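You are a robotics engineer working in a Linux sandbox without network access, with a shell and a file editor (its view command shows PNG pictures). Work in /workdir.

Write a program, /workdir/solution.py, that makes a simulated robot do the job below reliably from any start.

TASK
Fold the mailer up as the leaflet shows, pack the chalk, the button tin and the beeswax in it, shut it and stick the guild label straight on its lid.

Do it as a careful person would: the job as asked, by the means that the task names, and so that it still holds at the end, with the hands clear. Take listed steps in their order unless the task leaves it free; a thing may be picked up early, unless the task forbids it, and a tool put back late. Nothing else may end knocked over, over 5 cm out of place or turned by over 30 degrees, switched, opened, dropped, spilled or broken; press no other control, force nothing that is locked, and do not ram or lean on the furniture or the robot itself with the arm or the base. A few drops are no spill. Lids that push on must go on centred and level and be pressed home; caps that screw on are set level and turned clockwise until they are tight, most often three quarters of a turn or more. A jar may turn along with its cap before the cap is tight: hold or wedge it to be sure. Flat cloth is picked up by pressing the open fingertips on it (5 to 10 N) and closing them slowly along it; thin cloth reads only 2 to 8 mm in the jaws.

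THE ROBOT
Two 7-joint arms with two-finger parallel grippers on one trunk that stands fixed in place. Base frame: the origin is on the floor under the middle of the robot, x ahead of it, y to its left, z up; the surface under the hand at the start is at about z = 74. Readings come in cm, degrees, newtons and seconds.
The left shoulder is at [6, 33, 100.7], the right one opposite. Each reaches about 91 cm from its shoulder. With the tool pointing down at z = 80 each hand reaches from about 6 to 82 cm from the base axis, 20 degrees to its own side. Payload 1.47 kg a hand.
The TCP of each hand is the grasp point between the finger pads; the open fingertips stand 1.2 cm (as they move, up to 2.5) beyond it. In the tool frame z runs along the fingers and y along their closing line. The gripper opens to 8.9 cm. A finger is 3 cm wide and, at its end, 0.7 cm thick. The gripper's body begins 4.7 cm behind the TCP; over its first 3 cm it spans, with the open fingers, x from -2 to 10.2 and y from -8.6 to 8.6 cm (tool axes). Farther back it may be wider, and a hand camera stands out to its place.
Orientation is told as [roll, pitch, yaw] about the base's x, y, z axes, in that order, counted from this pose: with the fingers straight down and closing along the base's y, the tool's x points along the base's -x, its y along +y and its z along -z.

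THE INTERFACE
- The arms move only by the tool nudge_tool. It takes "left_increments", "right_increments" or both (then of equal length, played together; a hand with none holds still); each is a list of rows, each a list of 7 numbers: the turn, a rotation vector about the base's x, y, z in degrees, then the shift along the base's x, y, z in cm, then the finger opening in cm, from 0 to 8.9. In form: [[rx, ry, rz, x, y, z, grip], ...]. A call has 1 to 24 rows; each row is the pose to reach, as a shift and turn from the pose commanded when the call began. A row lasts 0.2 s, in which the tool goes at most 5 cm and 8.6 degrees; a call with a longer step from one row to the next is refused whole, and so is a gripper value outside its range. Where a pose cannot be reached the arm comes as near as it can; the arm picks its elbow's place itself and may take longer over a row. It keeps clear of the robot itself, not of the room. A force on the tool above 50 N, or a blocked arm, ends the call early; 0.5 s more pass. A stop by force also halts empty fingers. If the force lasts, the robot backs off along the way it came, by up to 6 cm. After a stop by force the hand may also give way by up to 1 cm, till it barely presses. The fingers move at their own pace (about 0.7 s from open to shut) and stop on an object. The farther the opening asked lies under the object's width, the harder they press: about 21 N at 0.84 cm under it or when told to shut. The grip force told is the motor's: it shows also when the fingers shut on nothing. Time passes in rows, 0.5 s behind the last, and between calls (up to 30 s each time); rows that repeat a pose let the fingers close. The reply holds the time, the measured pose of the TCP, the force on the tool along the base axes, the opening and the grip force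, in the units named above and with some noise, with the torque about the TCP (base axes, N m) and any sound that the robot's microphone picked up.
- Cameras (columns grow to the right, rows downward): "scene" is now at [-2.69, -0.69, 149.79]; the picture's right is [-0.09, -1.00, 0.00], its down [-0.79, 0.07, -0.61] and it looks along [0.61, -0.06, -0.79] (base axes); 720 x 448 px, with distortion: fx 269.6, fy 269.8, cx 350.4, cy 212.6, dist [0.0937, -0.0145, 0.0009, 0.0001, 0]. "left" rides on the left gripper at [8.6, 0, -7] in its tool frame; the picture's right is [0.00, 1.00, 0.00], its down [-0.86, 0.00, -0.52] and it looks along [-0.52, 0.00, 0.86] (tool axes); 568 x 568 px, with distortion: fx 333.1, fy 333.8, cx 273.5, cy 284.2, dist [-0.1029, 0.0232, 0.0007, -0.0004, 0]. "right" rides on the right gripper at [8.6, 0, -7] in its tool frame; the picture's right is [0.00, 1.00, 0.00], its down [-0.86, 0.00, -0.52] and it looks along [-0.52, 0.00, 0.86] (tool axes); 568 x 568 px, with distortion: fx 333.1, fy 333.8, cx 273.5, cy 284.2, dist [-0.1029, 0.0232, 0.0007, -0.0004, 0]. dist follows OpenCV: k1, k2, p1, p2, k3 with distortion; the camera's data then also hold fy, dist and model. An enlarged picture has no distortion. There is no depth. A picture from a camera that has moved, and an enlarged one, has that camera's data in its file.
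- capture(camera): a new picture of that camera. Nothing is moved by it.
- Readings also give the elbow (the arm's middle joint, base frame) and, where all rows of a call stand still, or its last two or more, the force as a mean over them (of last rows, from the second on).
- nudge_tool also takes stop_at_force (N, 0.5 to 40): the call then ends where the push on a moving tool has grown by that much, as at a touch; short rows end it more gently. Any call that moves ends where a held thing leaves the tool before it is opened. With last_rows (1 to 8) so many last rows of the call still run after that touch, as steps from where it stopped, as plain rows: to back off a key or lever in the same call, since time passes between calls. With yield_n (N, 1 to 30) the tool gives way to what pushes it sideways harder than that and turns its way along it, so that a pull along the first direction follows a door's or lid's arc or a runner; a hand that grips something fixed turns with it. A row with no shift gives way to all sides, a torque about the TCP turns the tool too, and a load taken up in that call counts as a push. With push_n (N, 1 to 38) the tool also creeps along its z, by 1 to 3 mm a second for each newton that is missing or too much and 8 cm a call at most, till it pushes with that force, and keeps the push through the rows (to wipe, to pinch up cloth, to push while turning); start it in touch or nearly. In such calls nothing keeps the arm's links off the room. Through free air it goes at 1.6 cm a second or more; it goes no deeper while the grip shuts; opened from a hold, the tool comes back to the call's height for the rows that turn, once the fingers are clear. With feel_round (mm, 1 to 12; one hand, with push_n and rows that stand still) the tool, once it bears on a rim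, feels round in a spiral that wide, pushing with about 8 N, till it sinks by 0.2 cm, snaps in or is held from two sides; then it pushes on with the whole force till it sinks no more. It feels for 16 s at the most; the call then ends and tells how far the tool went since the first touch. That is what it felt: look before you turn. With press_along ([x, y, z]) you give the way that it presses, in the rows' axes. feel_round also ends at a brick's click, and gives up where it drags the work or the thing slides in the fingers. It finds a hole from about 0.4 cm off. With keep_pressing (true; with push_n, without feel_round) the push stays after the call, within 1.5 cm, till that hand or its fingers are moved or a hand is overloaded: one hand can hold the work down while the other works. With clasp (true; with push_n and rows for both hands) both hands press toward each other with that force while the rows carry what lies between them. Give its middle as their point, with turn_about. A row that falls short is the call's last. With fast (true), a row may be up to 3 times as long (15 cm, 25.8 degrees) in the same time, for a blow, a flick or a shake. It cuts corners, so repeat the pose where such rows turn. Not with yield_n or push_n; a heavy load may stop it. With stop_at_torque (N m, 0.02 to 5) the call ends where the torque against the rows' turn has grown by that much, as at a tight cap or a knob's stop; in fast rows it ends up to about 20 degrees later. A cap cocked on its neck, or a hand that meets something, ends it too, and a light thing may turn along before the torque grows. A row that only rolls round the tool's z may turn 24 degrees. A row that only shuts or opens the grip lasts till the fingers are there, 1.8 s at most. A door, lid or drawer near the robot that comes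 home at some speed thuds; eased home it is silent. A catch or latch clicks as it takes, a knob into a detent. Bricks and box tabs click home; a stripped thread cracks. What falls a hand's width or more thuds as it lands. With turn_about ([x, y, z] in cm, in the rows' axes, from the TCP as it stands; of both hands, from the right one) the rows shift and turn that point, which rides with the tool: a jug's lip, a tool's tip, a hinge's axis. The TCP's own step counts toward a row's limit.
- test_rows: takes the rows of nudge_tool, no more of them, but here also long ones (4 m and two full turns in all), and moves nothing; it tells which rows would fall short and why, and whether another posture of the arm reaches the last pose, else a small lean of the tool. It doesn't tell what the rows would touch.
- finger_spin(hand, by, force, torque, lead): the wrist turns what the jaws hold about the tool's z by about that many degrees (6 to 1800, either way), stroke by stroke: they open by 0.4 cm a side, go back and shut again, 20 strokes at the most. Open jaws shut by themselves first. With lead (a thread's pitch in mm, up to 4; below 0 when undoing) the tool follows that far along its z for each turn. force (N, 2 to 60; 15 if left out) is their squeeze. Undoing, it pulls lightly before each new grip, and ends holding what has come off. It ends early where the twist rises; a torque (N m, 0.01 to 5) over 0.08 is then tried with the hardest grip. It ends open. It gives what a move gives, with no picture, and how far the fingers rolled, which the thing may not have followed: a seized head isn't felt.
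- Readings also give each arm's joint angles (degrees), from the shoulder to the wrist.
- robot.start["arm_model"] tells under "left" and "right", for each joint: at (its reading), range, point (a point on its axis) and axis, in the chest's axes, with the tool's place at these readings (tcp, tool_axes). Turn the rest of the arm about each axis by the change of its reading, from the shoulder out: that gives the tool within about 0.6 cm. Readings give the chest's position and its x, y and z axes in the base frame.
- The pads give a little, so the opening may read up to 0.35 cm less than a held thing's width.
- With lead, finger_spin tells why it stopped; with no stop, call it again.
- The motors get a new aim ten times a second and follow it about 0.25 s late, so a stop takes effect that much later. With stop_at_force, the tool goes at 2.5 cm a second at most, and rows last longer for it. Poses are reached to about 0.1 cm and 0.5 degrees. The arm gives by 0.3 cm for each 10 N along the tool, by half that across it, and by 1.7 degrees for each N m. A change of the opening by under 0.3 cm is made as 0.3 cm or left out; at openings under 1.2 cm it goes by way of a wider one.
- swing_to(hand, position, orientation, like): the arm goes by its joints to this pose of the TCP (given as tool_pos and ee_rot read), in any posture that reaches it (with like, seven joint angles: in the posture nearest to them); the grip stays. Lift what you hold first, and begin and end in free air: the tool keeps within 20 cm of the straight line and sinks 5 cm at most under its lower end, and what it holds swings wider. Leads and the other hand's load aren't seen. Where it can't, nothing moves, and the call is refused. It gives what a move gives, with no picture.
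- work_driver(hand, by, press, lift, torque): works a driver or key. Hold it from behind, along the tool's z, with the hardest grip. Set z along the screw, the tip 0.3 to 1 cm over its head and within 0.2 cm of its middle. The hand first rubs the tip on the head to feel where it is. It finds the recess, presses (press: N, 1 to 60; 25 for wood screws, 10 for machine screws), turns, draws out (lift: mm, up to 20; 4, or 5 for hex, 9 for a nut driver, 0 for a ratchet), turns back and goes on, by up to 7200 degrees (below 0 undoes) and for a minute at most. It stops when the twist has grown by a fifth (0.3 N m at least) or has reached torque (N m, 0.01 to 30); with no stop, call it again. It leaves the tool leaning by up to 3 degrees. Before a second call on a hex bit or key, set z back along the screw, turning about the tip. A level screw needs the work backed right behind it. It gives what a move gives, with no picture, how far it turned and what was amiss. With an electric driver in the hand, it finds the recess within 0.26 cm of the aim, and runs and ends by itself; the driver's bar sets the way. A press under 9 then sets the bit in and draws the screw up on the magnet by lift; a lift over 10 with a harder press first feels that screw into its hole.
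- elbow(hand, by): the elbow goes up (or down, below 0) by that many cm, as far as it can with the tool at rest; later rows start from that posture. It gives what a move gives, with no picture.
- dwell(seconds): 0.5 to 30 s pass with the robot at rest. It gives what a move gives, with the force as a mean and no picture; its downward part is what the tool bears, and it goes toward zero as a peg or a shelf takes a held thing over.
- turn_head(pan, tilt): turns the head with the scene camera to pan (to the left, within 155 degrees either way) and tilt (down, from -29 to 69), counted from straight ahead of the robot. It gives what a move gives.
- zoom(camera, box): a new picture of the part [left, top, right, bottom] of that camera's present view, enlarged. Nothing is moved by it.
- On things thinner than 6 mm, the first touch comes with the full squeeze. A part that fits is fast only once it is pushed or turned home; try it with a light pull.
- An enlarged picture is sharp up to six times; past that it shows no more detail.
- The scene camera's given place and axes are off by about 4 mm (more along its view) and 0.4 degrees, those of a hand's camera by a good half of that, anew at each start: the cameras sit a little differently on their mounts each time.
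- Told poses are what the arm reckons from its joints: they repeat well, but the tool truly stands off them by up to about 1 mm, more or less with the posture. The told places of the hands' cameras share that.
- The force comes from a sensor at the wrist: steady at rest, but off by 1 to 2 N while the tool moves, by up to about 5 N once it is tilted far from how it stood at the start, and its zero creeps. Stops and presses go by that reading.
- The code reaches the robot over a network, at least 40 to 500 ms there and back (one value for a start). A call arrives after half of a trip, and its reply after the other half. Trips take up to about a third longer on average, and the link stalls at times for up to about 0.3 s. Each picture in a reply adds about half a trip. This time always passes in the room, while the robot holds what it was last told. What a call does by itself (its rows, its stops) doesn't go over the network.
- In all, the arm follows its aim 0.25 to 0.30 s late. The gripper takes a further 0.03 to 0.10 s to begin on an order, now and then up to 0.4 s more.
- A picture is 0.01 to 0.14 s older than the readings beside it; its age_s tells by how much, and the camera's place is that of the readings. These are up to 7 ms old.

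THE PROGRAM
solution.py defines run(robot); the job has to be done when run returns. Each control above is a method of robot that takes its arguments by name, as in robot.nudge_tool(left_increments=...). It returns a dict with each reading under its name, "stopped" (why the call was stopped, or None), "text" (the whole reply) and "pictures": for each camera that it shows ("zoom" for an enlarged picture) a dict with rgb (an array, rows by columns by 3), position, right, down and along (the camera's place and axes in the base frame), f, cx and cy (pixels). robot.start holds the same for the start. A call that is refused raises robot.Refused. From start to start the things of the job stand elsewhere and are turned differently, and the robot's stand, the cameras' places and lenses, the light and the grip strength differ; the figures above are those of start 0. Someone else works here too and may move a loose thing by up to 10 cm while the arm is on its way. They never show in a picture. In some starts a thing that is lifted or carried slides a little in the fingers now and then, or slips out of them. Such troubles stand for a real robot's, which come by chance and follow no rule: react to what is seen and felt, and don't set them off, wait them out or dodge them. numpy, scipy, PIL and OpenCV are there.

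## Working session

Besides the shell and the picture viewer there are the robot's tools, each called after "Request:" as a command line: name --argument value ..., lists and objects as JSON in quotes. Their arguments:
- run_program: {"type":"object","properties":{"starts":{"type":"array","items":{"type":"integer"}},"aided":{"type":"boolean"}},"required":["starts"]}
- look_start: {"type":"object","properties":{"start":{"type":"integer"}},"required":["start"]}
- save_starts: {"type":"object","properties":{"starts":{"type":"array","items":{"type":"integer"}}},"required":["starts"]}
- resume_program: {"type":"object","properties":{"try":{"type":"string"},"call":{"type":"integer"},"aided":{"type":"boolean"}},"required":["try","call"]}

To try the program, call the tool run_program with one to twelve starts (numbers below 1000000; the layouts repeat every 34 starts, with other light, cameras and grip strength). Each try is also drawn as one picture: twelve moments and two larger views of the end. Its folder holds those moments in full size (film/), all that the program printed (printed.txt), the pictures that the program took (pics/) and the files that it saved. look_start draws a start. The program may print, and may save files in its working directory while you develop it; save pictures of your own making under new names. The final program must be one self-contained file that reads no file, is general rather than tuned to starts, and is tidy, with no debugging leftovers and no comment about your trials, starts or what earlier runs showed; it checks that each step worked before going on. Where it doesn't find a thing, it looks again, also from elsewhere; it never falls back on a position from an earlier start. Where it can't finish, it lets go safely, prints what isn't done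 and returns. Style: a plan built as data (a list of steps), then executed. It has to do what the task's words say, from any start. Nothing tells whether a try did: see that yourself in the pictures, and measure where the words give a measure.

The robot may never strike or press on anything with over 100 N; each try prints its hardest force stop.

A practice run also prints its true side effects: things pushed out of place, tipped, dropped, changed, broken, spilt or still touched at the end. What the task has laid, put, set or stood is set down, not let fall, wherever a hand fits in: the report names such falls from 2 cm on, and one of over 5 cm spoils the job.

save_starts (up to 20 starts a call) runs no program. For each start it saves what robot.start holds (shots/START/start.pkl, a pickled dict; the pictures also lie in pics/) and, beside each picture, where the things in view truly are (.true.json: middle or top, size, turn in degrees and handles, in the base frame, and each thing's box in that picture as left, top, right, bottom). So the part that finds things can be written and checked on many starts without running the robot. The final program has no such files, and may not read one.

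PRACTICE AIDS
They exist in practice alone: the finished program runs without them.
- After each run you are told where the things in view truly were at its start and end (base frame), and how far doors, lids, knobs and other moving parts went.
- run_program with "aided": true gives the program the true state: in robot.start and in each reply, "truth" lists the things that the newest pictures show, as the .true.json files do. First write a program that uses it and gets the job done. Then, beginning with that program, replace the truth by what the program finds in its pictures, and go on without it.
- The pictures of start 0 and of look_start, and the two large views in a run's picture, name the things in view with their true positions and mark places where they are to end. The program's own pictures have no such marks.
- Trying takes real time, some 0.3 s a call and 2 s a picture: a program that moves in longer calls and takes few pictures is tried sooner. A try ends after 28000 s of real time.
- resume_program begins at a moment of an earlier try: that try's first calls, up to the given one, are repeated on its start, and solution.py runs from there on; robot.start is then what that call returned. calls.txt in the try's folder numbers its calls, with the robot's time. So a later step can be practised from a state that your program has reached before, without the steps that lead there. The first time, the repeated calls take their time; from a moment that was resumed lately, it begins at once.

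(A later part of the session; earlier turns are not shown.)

```bash
cd /workdir; ls; ls dev; cat dev/lib.py
```

```text
__pycache__
dev
pics
runs
shots
solution.py
start0
dry
e1.py
e10.py
e11.py
e12.py
e13.py
e14.py
e15.py
e16.py
e2.py
e3.py
e4.py
e5.py
e6.py
e7.py
e8.py
e9.py
geo.py
lib.py
mk
pr
sheet
steps.py
util.py
import numpy as np, cv2, json
from scipy.spatial.transform import Rotation as Rot
R0=np.diag([-1.,1.,-1.])
def A(*x): return np.array(x,float)
def unit(v): v=np.array(v,float); return v/np.linalg.norm(v)
def rz(a): return Rot.from_euler('z',a,degrees=True).as_matrix()
def ry(a): return Rot.from_euler('y',a,degrees=True).as_matrix()
def rx(a): return Rot.from_euler('x',a,degrees=True).as_matrix()
def rv(ax,a): return Rot.from_rotvec(unit(ax)*np.radians(a)).as_matrix()
def rpy(e): return Rot.from_euler('xyz',e,degrees=True).as_matrix()@R0
def to_rpy(R): return Rot.from_matrix(R@R0).as_euler('xyz',degrees=True)
def rvec(R): return Rot.from_matrix(R).as_rotvec(degrees=True)
def down(yaw): return rz(yaw)@R0
def frame(z,x):
    z=unit(z); x=unit(np.array(x,float)-z*np.dot(x,z)); return np.column_stack([x,np.cross(z,x),z])
H=('left','right')
class Rig:
    def __init__(s,robot):
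        s.robot=robot; s.r=robot.start; s.cmd={}; s.truth={}; s.n=0
        s.take(robot.start); s.kin={h:Kin(robot.start.get('arm_model',ARM_MODEL)[h],A(*robot.start['chest position'])) for h in H}
        for h in H:
            s.cmd[h]=[s.pos(h),s.rot(h),float(np.clip(s.r[h+'_width'],0,8.9))]
            if s.cmd[h][2]<0.3: s.cmd[h][2]=0.
    def take(s,r):
        if 'left_tool_pos' in r:
            s.r=r
            with open('joints.txt','a') as f: f.write(json.dumps([r['clock'],*[[r.get(h+k) for k in ('_tool_pos','_ee_rot','_joint angles','_elbow','_ft_force','_width')] for h in H]])+'\n')
        if 'truth' in r: s.truth={t['name']:t for t in r['truth']}
        return r
    def pos(s,h): return A(*s.r[h+'_tool_pos'])
    def rot(s,h): return rpy(s.r[h+'_ee_rot'])
    def force(s,h): return A(*s.r[h+'_ft_force'])
    def sync(s,h): s.cmd[h][0]=s.pos(h); s.cmd[h][1]=s.rot(h)
    def move(s,step=4.0,turn=8.0,**kw):
        ways={h:kw.pop(h) for h in H if h in kw}
        n=max(len(w) for w in ways.values())
        cur={h:list(s.cmd[h]) for h in ways}; rows={h:[] for h in ways}
        for i in range(n):
            tg={}
            k=1
            for h,w in ways.items():
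                t=w[min(i,len(w)-1)]; t=list(t)+[None]*(3-len(t))
                t=[cur[h][j] if t[j] is None else t[j] for j in range(3)]; t[0]=np.array(t[0],float); tg[h]=t
                k=max(k,int(np.ceil(np.linalg.norm(t[0]-cur[h][0])/step-1e-6)),int(np.ceil(np.linalg.norm(rvec(t[1]@cur[h][1].T))/turn-1e-6)))
            for h in ways:
                c,t=cur[h],tg[h]; w=rvec(t[1]@c[1].T)
                for j in range(1,k+1):
                    f=j/k
                    rows[h].append([c[0]+(t[0]-c[0])*f,Rot.from_rotvec(w*f,degrees=True).as_matrix()@c[1],c[2]+(t[2]-c[2])*f])
                cur[h]=t
        N=len(next(iter(rows.values())))
        for a in range(0,N,24):
            args={}
            for h in ways:
                c=s.cmd[h]
                args[h+'_increments']=[[*map(float,rvec(R@c[1].T)),*map(float,p-c[0]),float(np.clip(g,0,8.9))] for p,R,g in rows[h][a:a+24]]
            r=s.take(s.robot.nudge_tool(**args,**kw))
            for h in ways: s.cmd[h]=list(rows[h][a:a+24][-1])
            extra=[l for l in r['text'].split('\n') if not l.startswith(('clock','left_','right_','chest','head pan','left joints allow','right joints allow')) and 'stops so far' not in l]
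            extra=[l[:230] for l in extra if l and l!=r['stopped']]
            if extra or r['stopped']: print('   >>',(r['stopped'] or '')[:75],*extra)
            short='out of reach' in r['text'] and not r['stopped'] and any(np.linalg.norm(s.pos(h)-s.cmd[h][0])>1 or np.linalg.norm(rvec(s.rot(h)@s.cmd[h][1].T))>6 for h in ways)
            if r['stopped'] and 'held thing left' in r['stopped'] and not getattr(s,'carry',False) and 'push_n' not in kw:
                k=a+int(r['stopped'].split('row ')[1].split()[0])
                for h in ways: s.sync(h)
                return s.move(step=step,turn=turn,**{h:rows[h][min(k,N-1):] for h in ways},**kw)
            if r['stopped'] or short or 'push_n' in kw or 'yield_n' in kw:
                for h in ways: s.sync(h)
                if r['stopped'] and 'passed its limit' in r['stopped']: raise SystemExit('force stop')
                if short: raise RuntimeError('short '+str([s.r[h+'_joint angles'] for h in H]))
                if r['stopped']: return r
            else:
                for h in ways:
                    if np.linalg.norm(s.force(h))<3 and (np.linalg.norm(s.pos(h)-s.cmd[h][0])>.18 or np.linalg.norm(rvec(s.rot(h)@s.cmd[h][1].T))>.8): s.sync(h)
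        return r
    def go(s,h,p=None,R=None,g=None,**kw): return s.move(**{h:[(p,R,g)]},**kw)
    def by(s,h,d,**kw): return s.go(h,s.cmd[h][0]+A(*d),**kw)
    def grip(s,h,g):
        s.cmd[h][2]=g; return s.go(h,g=g)
    def swing(s,h,p,R,like=None):
        kw={} if like is None else {'like':list(map(float,like))}
        r=s.take(s.robot.swing_to(hand=h,position=list(map(float,p)),orientation=list(map(float,to_rpy(R))),**kw)); s.cmd[h][:2]=[np.array(p,float),R]
        if r['stopped']: print('swing',r['stopped']); s.sync(h)
        return r
    def fly(s,h,p,R):
        q,c=s.kin[h].best(p,R,s.r[h+'_joint angles'])
        return s.swing(h,p,R,q)
    def tidy(s,h,tol=30):
        q,e=s.kin[h].upright(*s.cmd[h][:2]); now=A(*s.r[h+'_joint angles'])
        if e<5e-3 and np.abs(q-now)[:3].max()>tol: print('   tidy',h,now.round(),q.round()); s.swing(h,*s.cmd[h][:2],q)
    def dwell(s,t=0.5): return s.take(s.robot.dwell(seconds=t))
    def cap(s,cam,name=None):
        r=s.take(s.robot.capture(camera=cam)); p=r['pictures'][cam]
        if name: s.save(p,name)
        return p
    def save(s,p,name):
        cv2.imwrite(name+'.png',p['rgb'][:,:,::-1]); json.dump({k:(v.tolist() if hasattr(v,'tolist') else v) for k,v in p.items() if k!='rgb'},open(name+'.json','w'))
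    def zoom(s,cam,box,name=None):
        r=s.take(s.robot.zoom(camera=cam,box=[int(b) for b in box])); p=r['pictures']['zoom']
        if name: s.save(p,name)
        return p
    def show(s,tag='',hands=H):
        print(tag,f"t={s.r['clock']}",*[f"{h[0]}: p={s.r[h+'_tool_pos']} e={np.linalg.norm(s.pos(h)-s.cmd[h][0]):.2f} F={s.r[h+'_ft_force']} w={s.r[h+'_width']}".replace(', ',' ') for h in hands])
    def angles(s):
        return ' '.join(f"{''.join(w[0] for w in k.split()[1:]) if len(k.split())>2 else k.split()[1]}={t['now']:.0f}" for k,t in sorted(s.truth.items()) if 'now' in t)
def project(p,X):
    X=np.atleast_2d(X)-np.array(p['position']); x=X@p['right']/(X@p['along']); y=X@p['down']/(X@p['along'])
    if 'dist' in p:
        k1,k2,p1,p2,k3=p['dist']; r=x*x+y*y; k=1+k1*r+k2*r*r+k3*r**3
        x,y=x*k+2*p1*x*y+p2*(r+2*x*x),y*k+p1*(r+2*y*y)+2*p2*x*y
    return np.column_stack([x*p['f']+p['cx'],y*p.get('fy',p['f'])+p['cy']])
TIP=2.45
class Box:
    def __init__(s,c,yaw): s.c=A(c[0],c[1],74.0); s.yaw=yaw; s.R=rz(yaw)
    def __call__(s,u,v,z=0): return s.c+s.R@A(u,v,z)
    def d(s,u,v,z=0): return s.R@A(u,v,z)
def tcp(tip,R): return np.array(tip,float)-R[:,2]*TIP
def look(g,name,c,half=24):
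    sc=g.sc=getattr(g,'sc',None) or g.robot.start.get('pictures',{}).get('scene') or g.cap('scene'); u=project(sc,c)[0]; k=sc['f']*half/np.linalg.norm(A(*c)-sc['position'])
    g.zoom('scene',[u[0]-k,u[1]-k*.62,u[0]+k,u[1]+k*.62],name)
def lean(D,toward,a):
    "tool D tilted by a so that its tip points along the level direction toward"
    return rv(np.cross([0,0,-1],toward),a)@D
def at(point,R,off): return np.array(point,float)-R@A(*off)
ARM_MODEL={'left': {'at': [38.8, -18.09, -14.91, 120.32, -4.68, 77.22, -154.3], 'range': [[-175.0, 175.0], [-116.0, 118.0], [-175.0, 175.0], [-3.0, 181.0], [-175.0, 175.0], [-95.0, 178.0], [-175.0, 175.0]], 'point': [[6.0, 33.0, 0.0], [6.0, 33.0, 0.0], [-1.09, 38.7, 27.85], [3.52, 36.73, 29.43], [35.44, 22.11, 29.4], [35.44, 22.11, 29.4], [42.3, 18.82, 19.7]], 'axis': [[0.0, 0.0, -1.0], [0.6266, 0.7793, 0.0], [0.242, -0.1945, -0.9506], [0.4148, 0.9064, -0.0799], [-0.8793, 0.4219, 0.2209], [0.4325, 0.9016, -0.0004], [-0.0001, 0.0005, 1.0]], 'slides': [False, False, False, False, False, False, False], 'tcp': [42.3, 18.82, 4.72], 'tool_axes': [[-1.0, -0.0013, -0.0001], [-0.0013, 1.0, -0.0005], [0.0001, -0.0005, -1.0]]}, 'right': {'at': [55.12, -9.73, -25.32, 114.59, -4.39, 74.38, -148.85], 'range': [[-175.0, 175.0], [-116.0, 118.0], [-175.0, 175.0], [-3.0, 181.0], [-175.0, 175.0], [-95.0, 178.0], [-175.0, 175.0]], 'point': [[6.0, -33.0, 0.0], [6.0, -33.0, 0.0], [3.17, -37.06, 28.88], [7.68, -34.51, 29.68], [37.95, -16.8, 27.83], [37.95, -16.8, 27.83], [44.43, -12.87, 18.12]], 'axis': [[0.0, 0.0, 1.0], [-0.8204, 0.5718, 0.0], [-0.0967, -0.1387, 0.9856], [-0.5005, 0.8627, 0.0723], [0.8225, 0.4999, -0.2711], [-0.5197, 0.8543, -0.0014], [-0.0009, -0.0022, -1.0]], 'slides': [False, False, False, False, False, False, False], 'tcp': [44.42, -12.9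, 3.14], 'tool_axes': [[-1.0, -0.0029, 0.001], [-0.0029, 1.0, -0.0022], [-0.0009, -0.0022, -1.0]]}}
class Kin:
    def __init__(s,m,chest):
        s.q0=np.radians(m['at']); s.lim=np.radians(m['range']); s.pt=np.array(m['point'])+chest; s.ax=np.array([unit(a) for a in m['axis']])
        s.tcp=A(*m['tcp'])+chest; s.R=Rot.from_matrix(np.array(m['tool_axes']).T).as_matrix()
        s.side=np.sign(s.pt[0,1])
    def fk(s,q):
        Rs=Rot.from_rotvec(s.ax*(q-s.q0)[:,None]).as_matrix(); R=np.eye(3); t=np.zeros(3); P=[];X=[]
        for i in range(7):
            P.append(R@s.pt[i]+t); X.append(R@s.ax[i]); t=t+R@(s.pt[i]-Rs[i]@s.pt[i]); R=R@Rs[i]
        return R@s.tcp+t,R@s.R,np.array(P),np.array(X)
    def ik(s,p,R,q,it=60):
        q=np.array(q,float)
        for _ in range(it):
            t,T,P,X=s.fk(q); e=np.r_[(p-t)/30,Rot.from_matrix(R@T.T).as_rotvec()]
            if np.linalg.norm(e)<1e-3: break
            J=np.vstack([np.cross(X,t-P).T/30,X.T]); d=J.T@np.linalg.solve(J@J.T+1e-3*np.eye(6),e)
            q=q+d*min(1,.4/np.abs(d).max()); q[6]=(q[6]+np.pi)%(2*np.pi)-np.pi
            q[:6]=np.clip(q[:6],s.lim[:6,0],s.lim[:6,1])
        return q,np.linalg.norm(e)
    def track(s,p,R,q):
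        q=np.array(q,float); nom=np.radians([25,-10,0,110,0,80,0]); w=A(1,1,1,0,.6,0,0)
        for k in range(14):
            t,T,P,X=s.fk(q); e=np.r_[(p-t)/30,Rot.from_matrix(R@T.T).as_rotvec()]
            J=np.vstack([np.cross(X,t-P).T/30,X.T]); Ji=J.T@np.linalg.inv(J@J.T+(2e-3+.3*e@e)*np.eye(6)); d=Ji@e
            q=np.clip(q+d*min(1,.15/np.abs(d).max()),s.lim[:,0],s.lim[:,1])
            if k>4 and np.linalg.norm(e)<1e-3: break
        return q,np.linalg.norm(e)
    def upright(s,p,R):
        q=np.radians([25,0,0,110,0,70,-90.]); free=[0,1,3,4,5,6]
        for k in range(80):
            t,T,P,X=s.fk(q); e=np.r_[(p-t)/30,Rot.from_matrix(R@T.T).as_rotvec()]
            if np.linalg.norm(e)<1e-3: break
            J=np.vstack([np.cross(X,t-P).T/30,X.T])[:,free]; d=J.T@np.linalg.solve(J@J.T+(1e-3+.05*e@e)*np.eye(6),e)
            q[free]+=d*min(1,.3/np.abs(d).max()); q[6]=(q[6]+np.pi)%(2*np.pi)-np.pi; q[:6]=np.clip(q[:6],s.lim[:6,0],s.lim[:6,1])
        return np.degrees(q),np.linalg.norm(e)
    def best(s,p,R,now=None):
        out=[]
        for seed in ([30,-20,0,110,0,80,0],[0,20,30,110,0,80,0],[-20,30,60,110,-30,80,0],[40,30,0,110,40,80,0],[40,30,0,110,-40,80,0]):
            q,e=s.ik(np.array(p,float),R,np.radians(seed))
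            P=s.fk(q)[2]; m=np.degrees(np.minimum(q-s.lim[:,0],s.lim[:,1]-q)).min()
            out.append((1000*e+max(0,20-m)-P[3,2]*.5+.1*abs(np.degrees(q[4])),np.degrees(q),e))
        c,q,e=min(out,key=lambda x:x[0]); return q,e
def true_box(g):
    T=g.truth; m=T['mailer']; c=A(*m['centre'][:2]); yaw=m['yaw']
    loc={'mailer left outer wall':(-9.3,0),'mailer right outer wall':(9.3,0),'mailer front wall':(0,-5.15),'mailer back wall':(0,5.15)}
    an=[]
    for n,y0 in (('mailer left outer wall',90),('mailer right outer wall',-90),('mailer front wall',180),('mailer back wall',0)):
        if n in T: a=T[n]['axis']; an.append((np.degrees(np.arctan2(a[1],a[0]))-y0-yaw+180)%360-180)
    if an: yaw+=np.clip(np.mean(an),-.5,.5)
    return Box(c,yaw)
def tip_len(g): return 2.45+np.sqrt(5.5**2-(g/2-.9)**2)-5.426
class Arm:
    """poses as (a,v,z,la,lv,spin,grip): a = outward on the hand's own side, body leaning (la,lv), spin 0 camera to robot, 90 inward"""
    def __init__(s,g,h): s.g=g; s.h=h; s.sg=-1 if h=='left' else 1
    def pose(s,q):
        B=s.g.B; a,v,z,la,lv,spin,gr=q; R=B.R@rx(-lv)@ry(s.sg*la)@down(90-s.sg*spin)
        return B(s.sg*a,v,z)-R[:,2]*tip_len(gr),R,gr
    def now(s,real=False):
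        B=s.g.B; p,R,gr=s.g.cmd[s.h]
        if real: p,R=s.g.pos(s.h),s.g.rot(s.h)
        u,v,z=B.R.T@(p+R[:,2]*tip_len(gr)-B.c); x,y,w=Rot.from_matrix(B.R.T@R@R0).as_euler('XYZ',degrees=True)
        return A(s.sg*u,v,z,s.sg*y,-x,(s.sg*(90-w)+60)%360-60,gr)
    def fill(s,q,cur): return A(*[c if x is None else x for x,c in zip(list(q)+[None]*(7-len(q)),cur)])
    def go(s,*pts,**kw): return together(s.g,{s:pts},**kw)
    def tidy(s): s.g.tidy(s.h)
    def unpress(s,up=2.5): s.g.by(s.h,(0,0,up))
    def F(s): f=s.g.B.R.T@s.g.force(s.h); return A(s.sg*f[0],f[1],f[2]).round(1)
    def press(s,n=20): return s.g.move(**{s.h:[(None,)]*6},push_n=n,keep_pressing=True,press_along=[0,0,-1])
    def rep(s,tag=''):
        m=s.g.truth.get('mailer',{}); print(tag,s.now(True)[:3].round(2).tolist(),'F',s.F(),s.g.angles(),m.get('centre'),m.get('yaw'),m.get('tilt'))
def together(g,ways,step=4.,turn=8.,**kw):
    cur={a:a.now() for a in ways}; out={a.h:[] for a in ways}
    for i in range(max(map(len,ways.values()))):
        tg={a:a.fill(w[min(i,len(w)-1)],cur[a]) for a,w in ways.items()}
        k=max(1,*[int(np.ceil(max(np.linalg.norm(tg[a][:3]-cur[a][:3])/step,np.linalg.norm(tg[a][3:6]-cur[a][3:6])/turn)-1e-3)) for a in ways])
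        for a in ways: out[a.h]+=[a.pose(cur[a]+(tg[a]-cur[a])*j/k) for j in range(1,k+1)]
        cur=tg
    return g.move(**out,step=4.9,turn=8.5,**kw)
def setup(robot):
    g=Rig(robot); g.sc=g.cap('scene'); g.B=true_box(g); return g,Arm(g,'left'),Arm(g,'right')
def cs(a): a=np.radians(a); return np.cos(a),np.sin(a)
KNOWN={}
def angles(s):
    KNOWN.update({k:t['now'] for k,t in s.truth.items() if 'now' in t})
    return ' '.join(f"{''.join(w[0] for w in k.split()[1:]) if len(k.split())>2 else k.split()[1]}={t['now']:.0f}" for k,t in sorted(s.truth.items()) if abs(t.get('now',0))>=.5)
Rig.angles=angles

def hint(g,**ang):
    if dry(g): g.robot.ang.update(ang)
def dry(g): return type(g.robot).__name__=='Fake'

def variant(n):
    import os,re
    m=re.search(r'start(\d+)',os.getcwd()); return (int(m.group(1))//34)%n if m else 0

def need(g,**ang):
    have={(''.join(w[0] for w in k.split()[1:]) if len(k.split())>2 else k.split()[1]):t['now'] for k,t in g.truth.items() if 'now' in t}
    for k,v in ang.items():
        if have.get(k,999)<v: look(g,'fail',g.B(0,0,5),24); raise SystemExit(f'need {k}>={v}')

def chain(g,n):
    s={'l':'left','r':'right'}[n]; T=g.truth
    try: o,w,i=[T[f'mailer {s} {k}']['now'] for k in ('outer wall','wall top','inner wall')]
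    except KeyError: return 'unseen'
    a=9.32+6.12*cs(o)[0]+.67*cs(o+w)[0]+6.27*cs(o+w+i)[0]; z=.14+6.12*cs(o)[1]+.67*cs(o+w)[1]+6.27*cs(o+w+i)[1]
    return f'chain {o} {w} {i} tab a={a:.2f} z={z:.2f}'
FINGER=np.array([[x,y,z] for a,b,z in ((1.6,.65,0),(.8,1.27,-.85)) for x in (-a,0,a) for y in (-b,b)])
def touch(P,n,la,lv,spin):
    "closed finger touching, at P, a face whose normal is n (own-side axes)"
    C=FINGER@(rx(-lv)@ry(la)@down(90-spin)).T; d=C@unit(n); w=np.exp((d.min()-d)/.15); c=w@C/w.sum(); c-=unit(n)*(c@unit(n)-d.min())
    return (*(A(*P)-c),la,lv,spin,0)
```

```bash
cd /workdir; cat dev/steps.py; echo ------; cat dev/e15.py; echo -----; cat dev/e16.py
```

```text
def rebox(g):
    g.cap('scene'); g.B=true_box(g); print('box',g.B.c[:2],round(g.B.yaw,1),g.angles())
def pad_v(a,v,z,T,G,s):
    "inner pad edge of the finger on side s (along v) at (v,z); body leans T to that side"
    c,n=cs(T); return (a,v-s*G/2*c,z+G/2*n,0,s*T,90,G)
def pad_a(a,v,z,T,G,spin=0):
    c,n=cs(T); return (a-G/2*c,v,z+G/2*n,T,0,spin,G)
def on_front(th,G=0,r=3.2,base=0,dz=0):
    "finger tips on the front wall (folded th) with the base raised by base about the back hinge"
    c,s=cs(th); v,z=-10.3-r*c,r*s; C,S=cs(base)
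    return (4+(r-3.2)*.6,5.15+v*C+z*S,.14-v*S+z*C+dz,36,th-90+base,90,G)
def pinch_front(g,Hd,th=80):
    Hd.go(on_front(th,4.5,9.5),on_front(th,4.5),step=3); Hd.go(on_front(th)); Hd.rep('pinched front'); print(g.r[Hd.h+'_width'])
def release_front(g,Hd,th=80):
    Hd.go(on_front(th)); Hd.go(on_front(th,4.5)); Hd.go(on_front(th,4.5,10))
def set_back(g,W,Hd,top=50):
    W.press(10)
    Hd.go(*[on_front(80,base=b) for b in range(5,top+1,5)]); Hd.rep('base up'); g.dwell(1.5)
    Hd.go(*[on_front(80,base=b) for b in range(top-5,24,-5)]); Hd.rep('base back')
    W.unpress(1.5); W.go((19,8.2,12)); Hd.go(*[on_front(80,base=b) for b in range(20,-1,-5)]); hint(g,bw=25); Hd.rep('base down')
def fold_front(g,W,top=143):
    a=4
    def face(v,z,t): c,s=cs(t); return (a,v-.65*c,z-.65*s,0,-t,90,0)
    def arc(th,r,t): c,s=cs(th); return face(-5.15-r*c-.14*s,.14+r*s-.14*c,t)
    def cam(th,d,t,pre=0):
        c,s=cs(th); C,S=cs(t); r=6.1-pre; return face(-5.15-r*c-.14*s+d*S-.62*C,.14+r*s-.14*c-d*C-.62*S,t)
    W.go((a,-14.5,4,0,-28,90,0),cam(0,3.2,28,-1.2))
    W.go(cam(0,3.2,28,0),cam(0,3.1,28,.3),cam(4,2.9,28,.3),cam(10,2.7,28,.3),cam(20,2.4,28,.3),cam(30,2.1,28,.2),step=.6); hint(g,fw=30); W.rep('front 30')
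    W.go(cam(40,1.8,27),cam(50,1.8,26),cam(60,1.8,25),*[arc(t,4.5,25) for t in (70,80,90,100,110)],arc(120,4.5,30),arc(130,4.5,35),arc(top,4.5,35),step=1); hint(g,fw=top); W.rep('front over')
    g.dwell(3); hint(g,fw=83); W.go(arc(120,4.7,30),arc(100,4.7,25),arc(80,4.7,25),(a,-9,5),(a,-10,14,0,0)); W.rep('front done')
def fold_back(g,W,top=155):
    a=2
    def edge(th,d=2.8): c,s=cs(th); return pad_v(a,5.15+21.55*c,21.55*s-d,0,8.9,1)
    def arc(th,r,t): c,s=cs(th); C,S=cs(t); return (a,5.15+r*c+.14*s+.65*C,.14+r*s-.14*c-.65*S,0,t,90,0)
    W.go(pad_v(a,26.6,8,0,8.9,1),pad_v(a,26.6,3.6,0,8.9,1)); W.rep('behind')
    W.go(*[edge(t) for t in range(18,110,10)],step=3); hint(g,bw=100); W.rep('back 100')
    hint(g,bw=52); W.go(*[edge(t) for t in (95,80,65,52)],pad_v(5,21.8,15,0,8.9,1),pad_v(5,21.8,19.5,0,8.9,1),(5,22.3,18.5,0,-3,90,0),(5,22.3,18.5),(5,22.5,12.5,0,0)); W.rep('behind again')
    W.go(*[(a,5.15+21.55*cs(t)[0]+1.27,21.55*cs(t)[1]-2.8) for t in (48,55,65,75,85)],arc(95,18.7,0),arc(105,18.7,5),arc(115,18.5,10),arc(120,16,15),arc(122,4.8,20),step=3); hint(g,bw=122); W.rep('back 122'); need(g,bw=110)
    W.go(arc(132,4.6,20),arc(142,4.6,20),arc(top,4.6,20),step=1); hint(g,bw=145); W.rep('back over')
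    g.dwell(3); hint(g,bw=125); W.go(arc(140,4.7,20),arc(125,4.8,20),arc(121,16,15),arc(115,18.5,10),arc(100,18.7,0),arc(80,18.7,0),(a,11,25)); hint(g,bw=82); W.rep('back done')
def on_lid(th,G=0,r=18.6,dz=0):
    c,s=cs(th); return (4.5+(r-18.6)*.6,5.15+r*c,.14+r*s+dz,40,90-th,90,G)
def pinch_lid(g,Hd,th=80):
    Hd.go(on_lid(th,7,24),on_lid(th,7),step=3); Hd.go(on_lid(th)); Hd.go(on_lid(77,dz=-.1)); hint(g,bw=77); Hd.rep('lid held'); print(g.r[Hd.h+'_width'])
def release_lid(g,Hd,th=84):
    Hd.go(on_lid(th)); Hd.go(on_lid(th,5)); Hd.go(on_lid(th,5,25)); hint(g,bw=82)
def ear(g,W,s,top=150,wall=80):
    "s=-1 front ear, +1 back ear"
    z=2.1 if s<0 else 1.85; r=3.3; hv=5.15+z*cs(wall)[0]
    def at(e):
        c,n=cs(e); side=np.clip((90-e)/15,-1,1); lv=0 if s<0 else -np.interp(e,[30,100],[0,14+(wall-77)*1.1])
        return (9+r*c+.14*n+1.1,s*(hv-r*n+.14*c+.65*side),z,np.interp(e,[45,110],[48,46]) if s>0 else 42,lv,90,0)
    q=at(0); name=W.h[0]+('fe' if s<0 else 'be')
    W.go((17,s*2,7,*q[3:]),(18,s*9,6),(q[0],s*9,z))
    hint(g,**{name:top}); W.go(*[at(e) for e in range(0,top+1,15)]); W.rep('ear over')
    g.dwell(3); hint(g,**{name:84}); W.go(*[at(e) for e in (135,115,95,75)],(15,s*2.5,3),(17,s*2,7)); W.rep('ear done'); need(g,**{name:60})
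def on_side(G=0,tilt=0,dz=0):
    "jaws astride a locked side wall, the box tilted about that wall's foot"
    c,s=cs(tilt); return (9.46-.47*c+3.3*s,-.5,.47*s+3.3*c+dz,tilt,-20,0,G)
def outer_up(g,W):
    n=W.h[0]
    def edge(th,d=2.4):
        t=np.interp(th,[15,60],[45,0]); o=np.interp(t,[0,8],[1.27,1.6]); c,s=cs(th); C,S=cs(t); f=np.interp(th,[55,88],[0,1])
        return (9.3+13*c-d*S+o*C,-1.6*(1-t/45)*(1-f)+2.3*f,max(.14+13*s-d*C-o*S,1.4)+.65*f,t,-24*f,t*2,0)
    W.go(*[edge(t) for t in (20,25,30,37,45,52,60,70,80,88)],step=2); hint(g,**{n+'ow':90,n+'wt':15,n+'iw':10}); W.rep('outer up'); need(g,**{n+'ow':60})
V=2.3
def jaw(ai,ao,z,T=24): return ((ai+ao)/2,V,z+1.6*cs(T)[1],0,-T,0,ao-ai)
def roll_side(g,W):
    n=W.h[0]
    def roll(p,G,r=4.3): c,s=cs(p); ai=9.95-.65*cs(max(0,90-p))[0]-r*s+.14*c; return jaw(ai,ai+G,6.3+.65*max(c,0)+r*c+.14*s)
    W.go(roll(10,0),roll(30,0),roll(30,2.8),roll(30,5.6),roll(30,5.6),step=1.5)
    W.go(roll(45,5.6),roll(60,5.6),roll(75,5.6),jaw(4.6,10.2,6.6),jaw(4.5,10.1,5.6),step=1); hint(g,**{n+'wt':60,n+'iw':45}); W.rep('inner level')
    W.go(jaw(4.6,9.8,4.6),jaw(4.9,9.6,3.4),jaw(5.3,9.5,2.2),jaw(5.8,9.5,1.2),jaw(6.3,9.5,.8),step=.6); W.rep('down'); print(chain(g,n),g.r[W.h+'_width'],g.r[W.h+'_grasp_force'])
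    W.go(jaw(7.2,9.5,.8),jaw(7.9,9.5,.9),*[jaw(8.62,9.37,.9)]*3,step=.5); hint(g,**{n+'wt':90,n+'iw':90}); W.rep('snug'); print(chain(g,n),g.r[W.h+'_width'],g.r[W.h+'_grasp_force'])
def seat(g,W):
    n=W.h[0]
    for z in (1.0,.6,.3,0,-.3):
        W.go(jaw(8.62,9.37,z,33),step=.25); W.rep(f'z {z}'); print(chain(g,n))
        if W.F()[2]>25: break
    W.go(jaw(8.62,9.37,1.7,33),*[jaw(7.2,10.7,1.7,33)]*2); W.rep('open'); print(chain(g,n))
def ear2(g,W,s,top=150,wall=90,lean=(70,-5,100),z=4.3):
    hv=5.15+z*cs(wall)[0]
    def at(e,back=0): c,n=cs(e); return touch((9+3.3*c+(.14+back)*n,s*(hv-3.3*n+(.14+back)*c),z),(n,s*c,0),*lean)
    q=at(0,2); name=W.h[0]+('fe' if s<0 else 'be')
    W.go((17,s*2,7,*lean,0),(17,q[1],q[2]+.5),q)
    hint(g,**{name:top}); W.go(*[at(e) for e in range(0,top+1,15)]); W.rep('ear over')
    g.dwell(3); hint(g,**{name:84}); W.go(*[at(e) for e in (135,115,95,75)],(15,s*2.5,4)); W.rep('ear done'); need(g,**{name:60})
------
def run(robot):
    g,L,R=setup(robot); g.cmd['right'][2]=0
    roll_side(g,L); seat(g,L); need(g,liw=80); R.go(on_side(),on_side(3.5),on_side(3.5))
    together(g,{L:[(9,-2,9),(16,-4,14)],R:[(9,-2,9),(16,-4,14)]}); rebox(g); look(g,'c',g.B(0,0,4),16)
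-----
def run(robot):
    g,L,R=setup(robot)
    if dry(g): hint(g,fw=90,bw=90,row=90,rwt=90,riw=90,rfe=90,rbe=90); together(g,{L:[(12,-9,14,0,0,0,0)],R:[(16,-4,14,0,-35,0,3.5)]})
    together(g,{L:[(22,0,14,30,0,90,0)],R:[(9,-2,12,0,-20,0,3.5)]}); L.tidy(); R.tidy()
    R.go(on_side(3.5)); R.go(on_side()); R.go(on_side(dz=-.4)); R.rep('held'); rebox(g)
    ear2(g,L,-1); ear2(g,L,1); L.go((19,1,7,45,0,90)); rebox(g)
    together(g,{R:[on_side(tilt=4),on_side(tilt=9)],L:[(26,0,7,45,0,90,0),(25,0,4)]}); L.go((25,0,1.4),(21.5,0,1.4)); L.rep('under')
    R.go(on_side(tilt=4),on_side(),on_side(dz=-.3),turn=3); hint(g,low=12,lwt=4,liw=4); L.rep('on finger')
    outer_up(g,L); roll_side(g,L); seat(g,L); R.go(on_side(),on_side(3.5),on_side(3.5))
    together(g,{L:[(9,-2,9),(16,-4,14)],R:[(9,-2,9),(16,-4,14)]}); rebox(g); look(g,'c',g.B(0,0,4),16)
```

Request:
resume_program --try "040_start36" --call 105 --aided true

```text
start 36: the program ran to its end; ended at 232 s after 15 calls; force stops 0; side effects: none; picture: runs/041_start36/film.png
truly, at the start (base frame, cm): mailer middle [52.9, 1.6, 74.1], turned -90.0 degrees; chalk middle [74.9, 25.7, 74.8], turned -118.0 degrees; mailer inside top [53.3, 1.6, 74.3], turned -90.0 degrees; button tin middle [59.6, 41.2, 74.8], turned 105.0 degrees; beeswax middle [65.1, 22.5, 74.8], turned -157.0 degrees; guild label middle [55.4, -39.6, 81.6], turned -74.0 degrees; mailer right front ear middle [44.7, -9.6, 74.1], turned to -0.0 degrees (shut 90.0, open 0.0); mailer right outer wall middle [52.8, -10.8, 74.1], turned to -0.0 degrees (shut 90.0, open 0.0); mailer right wall top middle [52.7, -14.2, 74.1], turned to -0.0 degrees (shut 90.0, open 0.0); mailer right inner wall middle [52.7, -17.5, 74.1],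 turned to -0.0 degrees (shut 90.0, open 0.0); mailer front wall middle [44.7, 1.6, 74.1], turned to 0.0 degrees (shut 90.0, open 0.0); mailer right back ear middle [60.8, -9.7, 74.1], turned to 0.0 degrees (shut 90.0, open 0.0); mailer left inner wall middle [53.0, 20.7, 74.1], turned to -0.0 degrees (shut 90.0, open 0.0); mailer left wall top middle [53.0, 17.4, 74.1], turned to -0.0 degrees (shut 90.0, open 0.0); mailer left front ear middle [44.9, 12.9, 74.1], turned to -0.0 degrees (shut 90.0, open 0.0); mailer back wall middle [61.1, 1.5, 74.1], turned to -0.0 degrees (shut 90.0, open 0.0)
truly, at the end (base frame, cm): mailer middle [46.0, 1.7, 74.1], turned -90.0 degrees; chalk middle [74.9, 25.7, 74.8], turned -118.0 degrees; mailer inside top [46.4, 1.7, 74.3], turned -90.0 degrees; button tin middle [59.6, 41.2, 74.8], turned 105.0 degrees; beeswax middle [65.1, 22.5, 74.8], turned -157.0 degrees; guild label middle [55.4, -39.6, 81.6], turned -74.0 degrees; mailer right lid wing middle [51.1, -8.7, 85.3], turned to 0.7 degrees (shut 90.0, open 0.0); mailer left lid wing middle [51.0, 12.2, 85.2], turned to 0.7 degrees (shut 90.0, open 0.0); mailer left wall top middle [45.9, 10.7, 80.2], turned to 93.7 degrees (shut 90.0, open 0.0); mailer right wall top middle [46.1, -7.3, 80.2], turned to 91.1 degrees (shut 90.0, open 0.0); mailer left front ear middle [43.1, 10.7, 77.1], turned to 89.4 degrees (shut 90.0, open 0.0); mailer right front ear middle [43.2, -7.3, 77.1], turned to 89.4 degrees (shut 90.0, open 0.0); mailer left outer wall middle [45.9, 11.1, 77.2], turned to 89.6 degrees (shut 90.0, open 0.0); mailer right outer wall middle [46.1, -7.6, 77.2], turned to 89.5 degrees (shut 90.0, open 0.0); mailer left inner wall middle [46.0, 10.3, 77.2], turned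 to 85.6 degrees (shut 90.0, open 0.0); mailer right inner wall middle [46.1, -6.9, 77.3], turned to 88.2 degrees (shut 90.0, open 0.0)
truly, parts that move: mailer right front ear turns from 90 (shut) to 0 (open) degrees: -0 at the start, -0 to 89.8 on the way, 89.4 at the end; mailer right outer wall turns from 90 (shut) to 0 (open) degrees: -0 at the start, -0 to 90.3 on the way, 89.5 at the end; mailer right wall top turns from 90 (shut) to 0 (open) degrees: -0 at the start, -0 to 92.5 on the way, 91.1 at the end; mailer right inner wall turns from 90 (shut) to 0 (open) degrees: -0 at the start, -0 to 88.2 on the way, 88.2 at the end; mailer front wall turns from 90 (shut) to 0 (open) degrees: 0 at the start, 0 to 90.3 on the way, 90.1 at the end; mailer right back ear turns from 90 (shut) to 0 (open) degrees: 0 at the start, 0 to 0 on the way, 0 at the end; mailer left inner wall turns from 90 (shut) to 0 (open) degrees: -0 at the start, -0 to 108.9 on the way, 85.6 at the end; mailer left wall top turns from 90 (shut) to 0 (open) degrees: -0 at the start, -0 to 98.8 on the way, 93.7 at the end
inner level [7.3, 2.27, 6.15] F [ 0.1 -0.5  1.6] lbe=90 lfe=90 liw=10 llw=1 low=90 lwt=90 rfe=90 riw=88 row=90 rwt=92 [46.1, 1.7, 74.1] -90.0 0
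down [7.88, 2.25, 1.35] F [-1.  -0.   1.6] lbe=90 lfe=90 liw=58 low=90 lwt=99 rfe=90 riw=88 rlw=1 row=90 rwt=92 [46.1, 1.7, 74.1] -90.0 0
chain 90.0 98.8 57.9 tab a=6.18 z=0.40 3.24 0.4
snug [9.13, 2.26, 1.45] F [-0.9 -0.4  3. ] lbe=90 lfe=90 liw=109 llw=1 low=90 lwt=71 rfe=90 riw=88 row=90 rwt=92 [46.1, 1.8, 74.1] -90.0 0
chain 89.9 71.2 108.9 tab a=8.70 z=0.21 0.92 6.8
   >>  heard: click
z 1.0 [9.19, 2.37, 1.76] F [-0.6  2.9  5.3] lbe=90 lfe=90 liw=94 llw=1 low=90 lwt=86 rfe=90 riw=88 row=90 rwt=92 [46.1, 1.8, 74.2] -89.0 1
chain 89.6 85.9 94.5 tab a=8.69 z=0.04
z 0.6 [9.18, 2.39, 1.7] F [ 1.4  0.  13.9] lbe=90 lfe=90 liw=93 llw=1 low=90 lwt=87 rfe=90 riw=88 row=90 rwt=92 [46.1, 1.8, 74.2] -89.0 1
chain 89.6 87.1 93.4 tab a=8.70 z=0.03
z 0.3 [9.11, 2.44, 1.66] F [ 2.4 -1.1 19.1] lbe=90 lfe=90 liw=89 llw=1 low=90 lwt=91 rfe=90 riw=88 row=90 rwt=92 [46.1, 1.8, 74.2] -90.0 0
chain 89.6 91.2 89.3 tab a=8.70 z=-0.02
z 0 [9.09, 2.47, 1.65] F [ 3.8 -2.6 24. ] lbe=90 lfe=90 liw=87 llw=1 low=90 lwt=93 rfe=90 riw=88 row=90 rwt=92 [46.1, 1.8, 74.1] -90.0 0
chain 89.7 93.3 87.1 tab a=8.69 z=-0.05
z -0.3 [9.07, 2.49, 1.66] F [ 5.7 -4.4 31. ] lbe=90 lfe=90 liw=86 llw=1 low=90 lwt=95 rfe=90 riw=88 row=90 rwt=92 [46.1, 1.8, 74.1] -90.0 0
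chain 89.8 94.6 85.9 tab a=8.71 z=-0.06
open [9.01, 2.28, 2.44] F [-0.2  0.1  0.1] lbe=89 lfe=89 liw=86 llw=1 low=90 lwt=94 rfe=90 riw=88 row=90 rwt=92 [46.0, 1.8, 74.1] -90.0 0
chain 89.6 93.7 85.6 tab a=8.57 z=-0.05
box [46.   1.7] -89.5 lfe=89 liw=86 llw=1 low=90 lwt=94 rfe=89 riw=88 rlw=1 row=90 rwt=91
```

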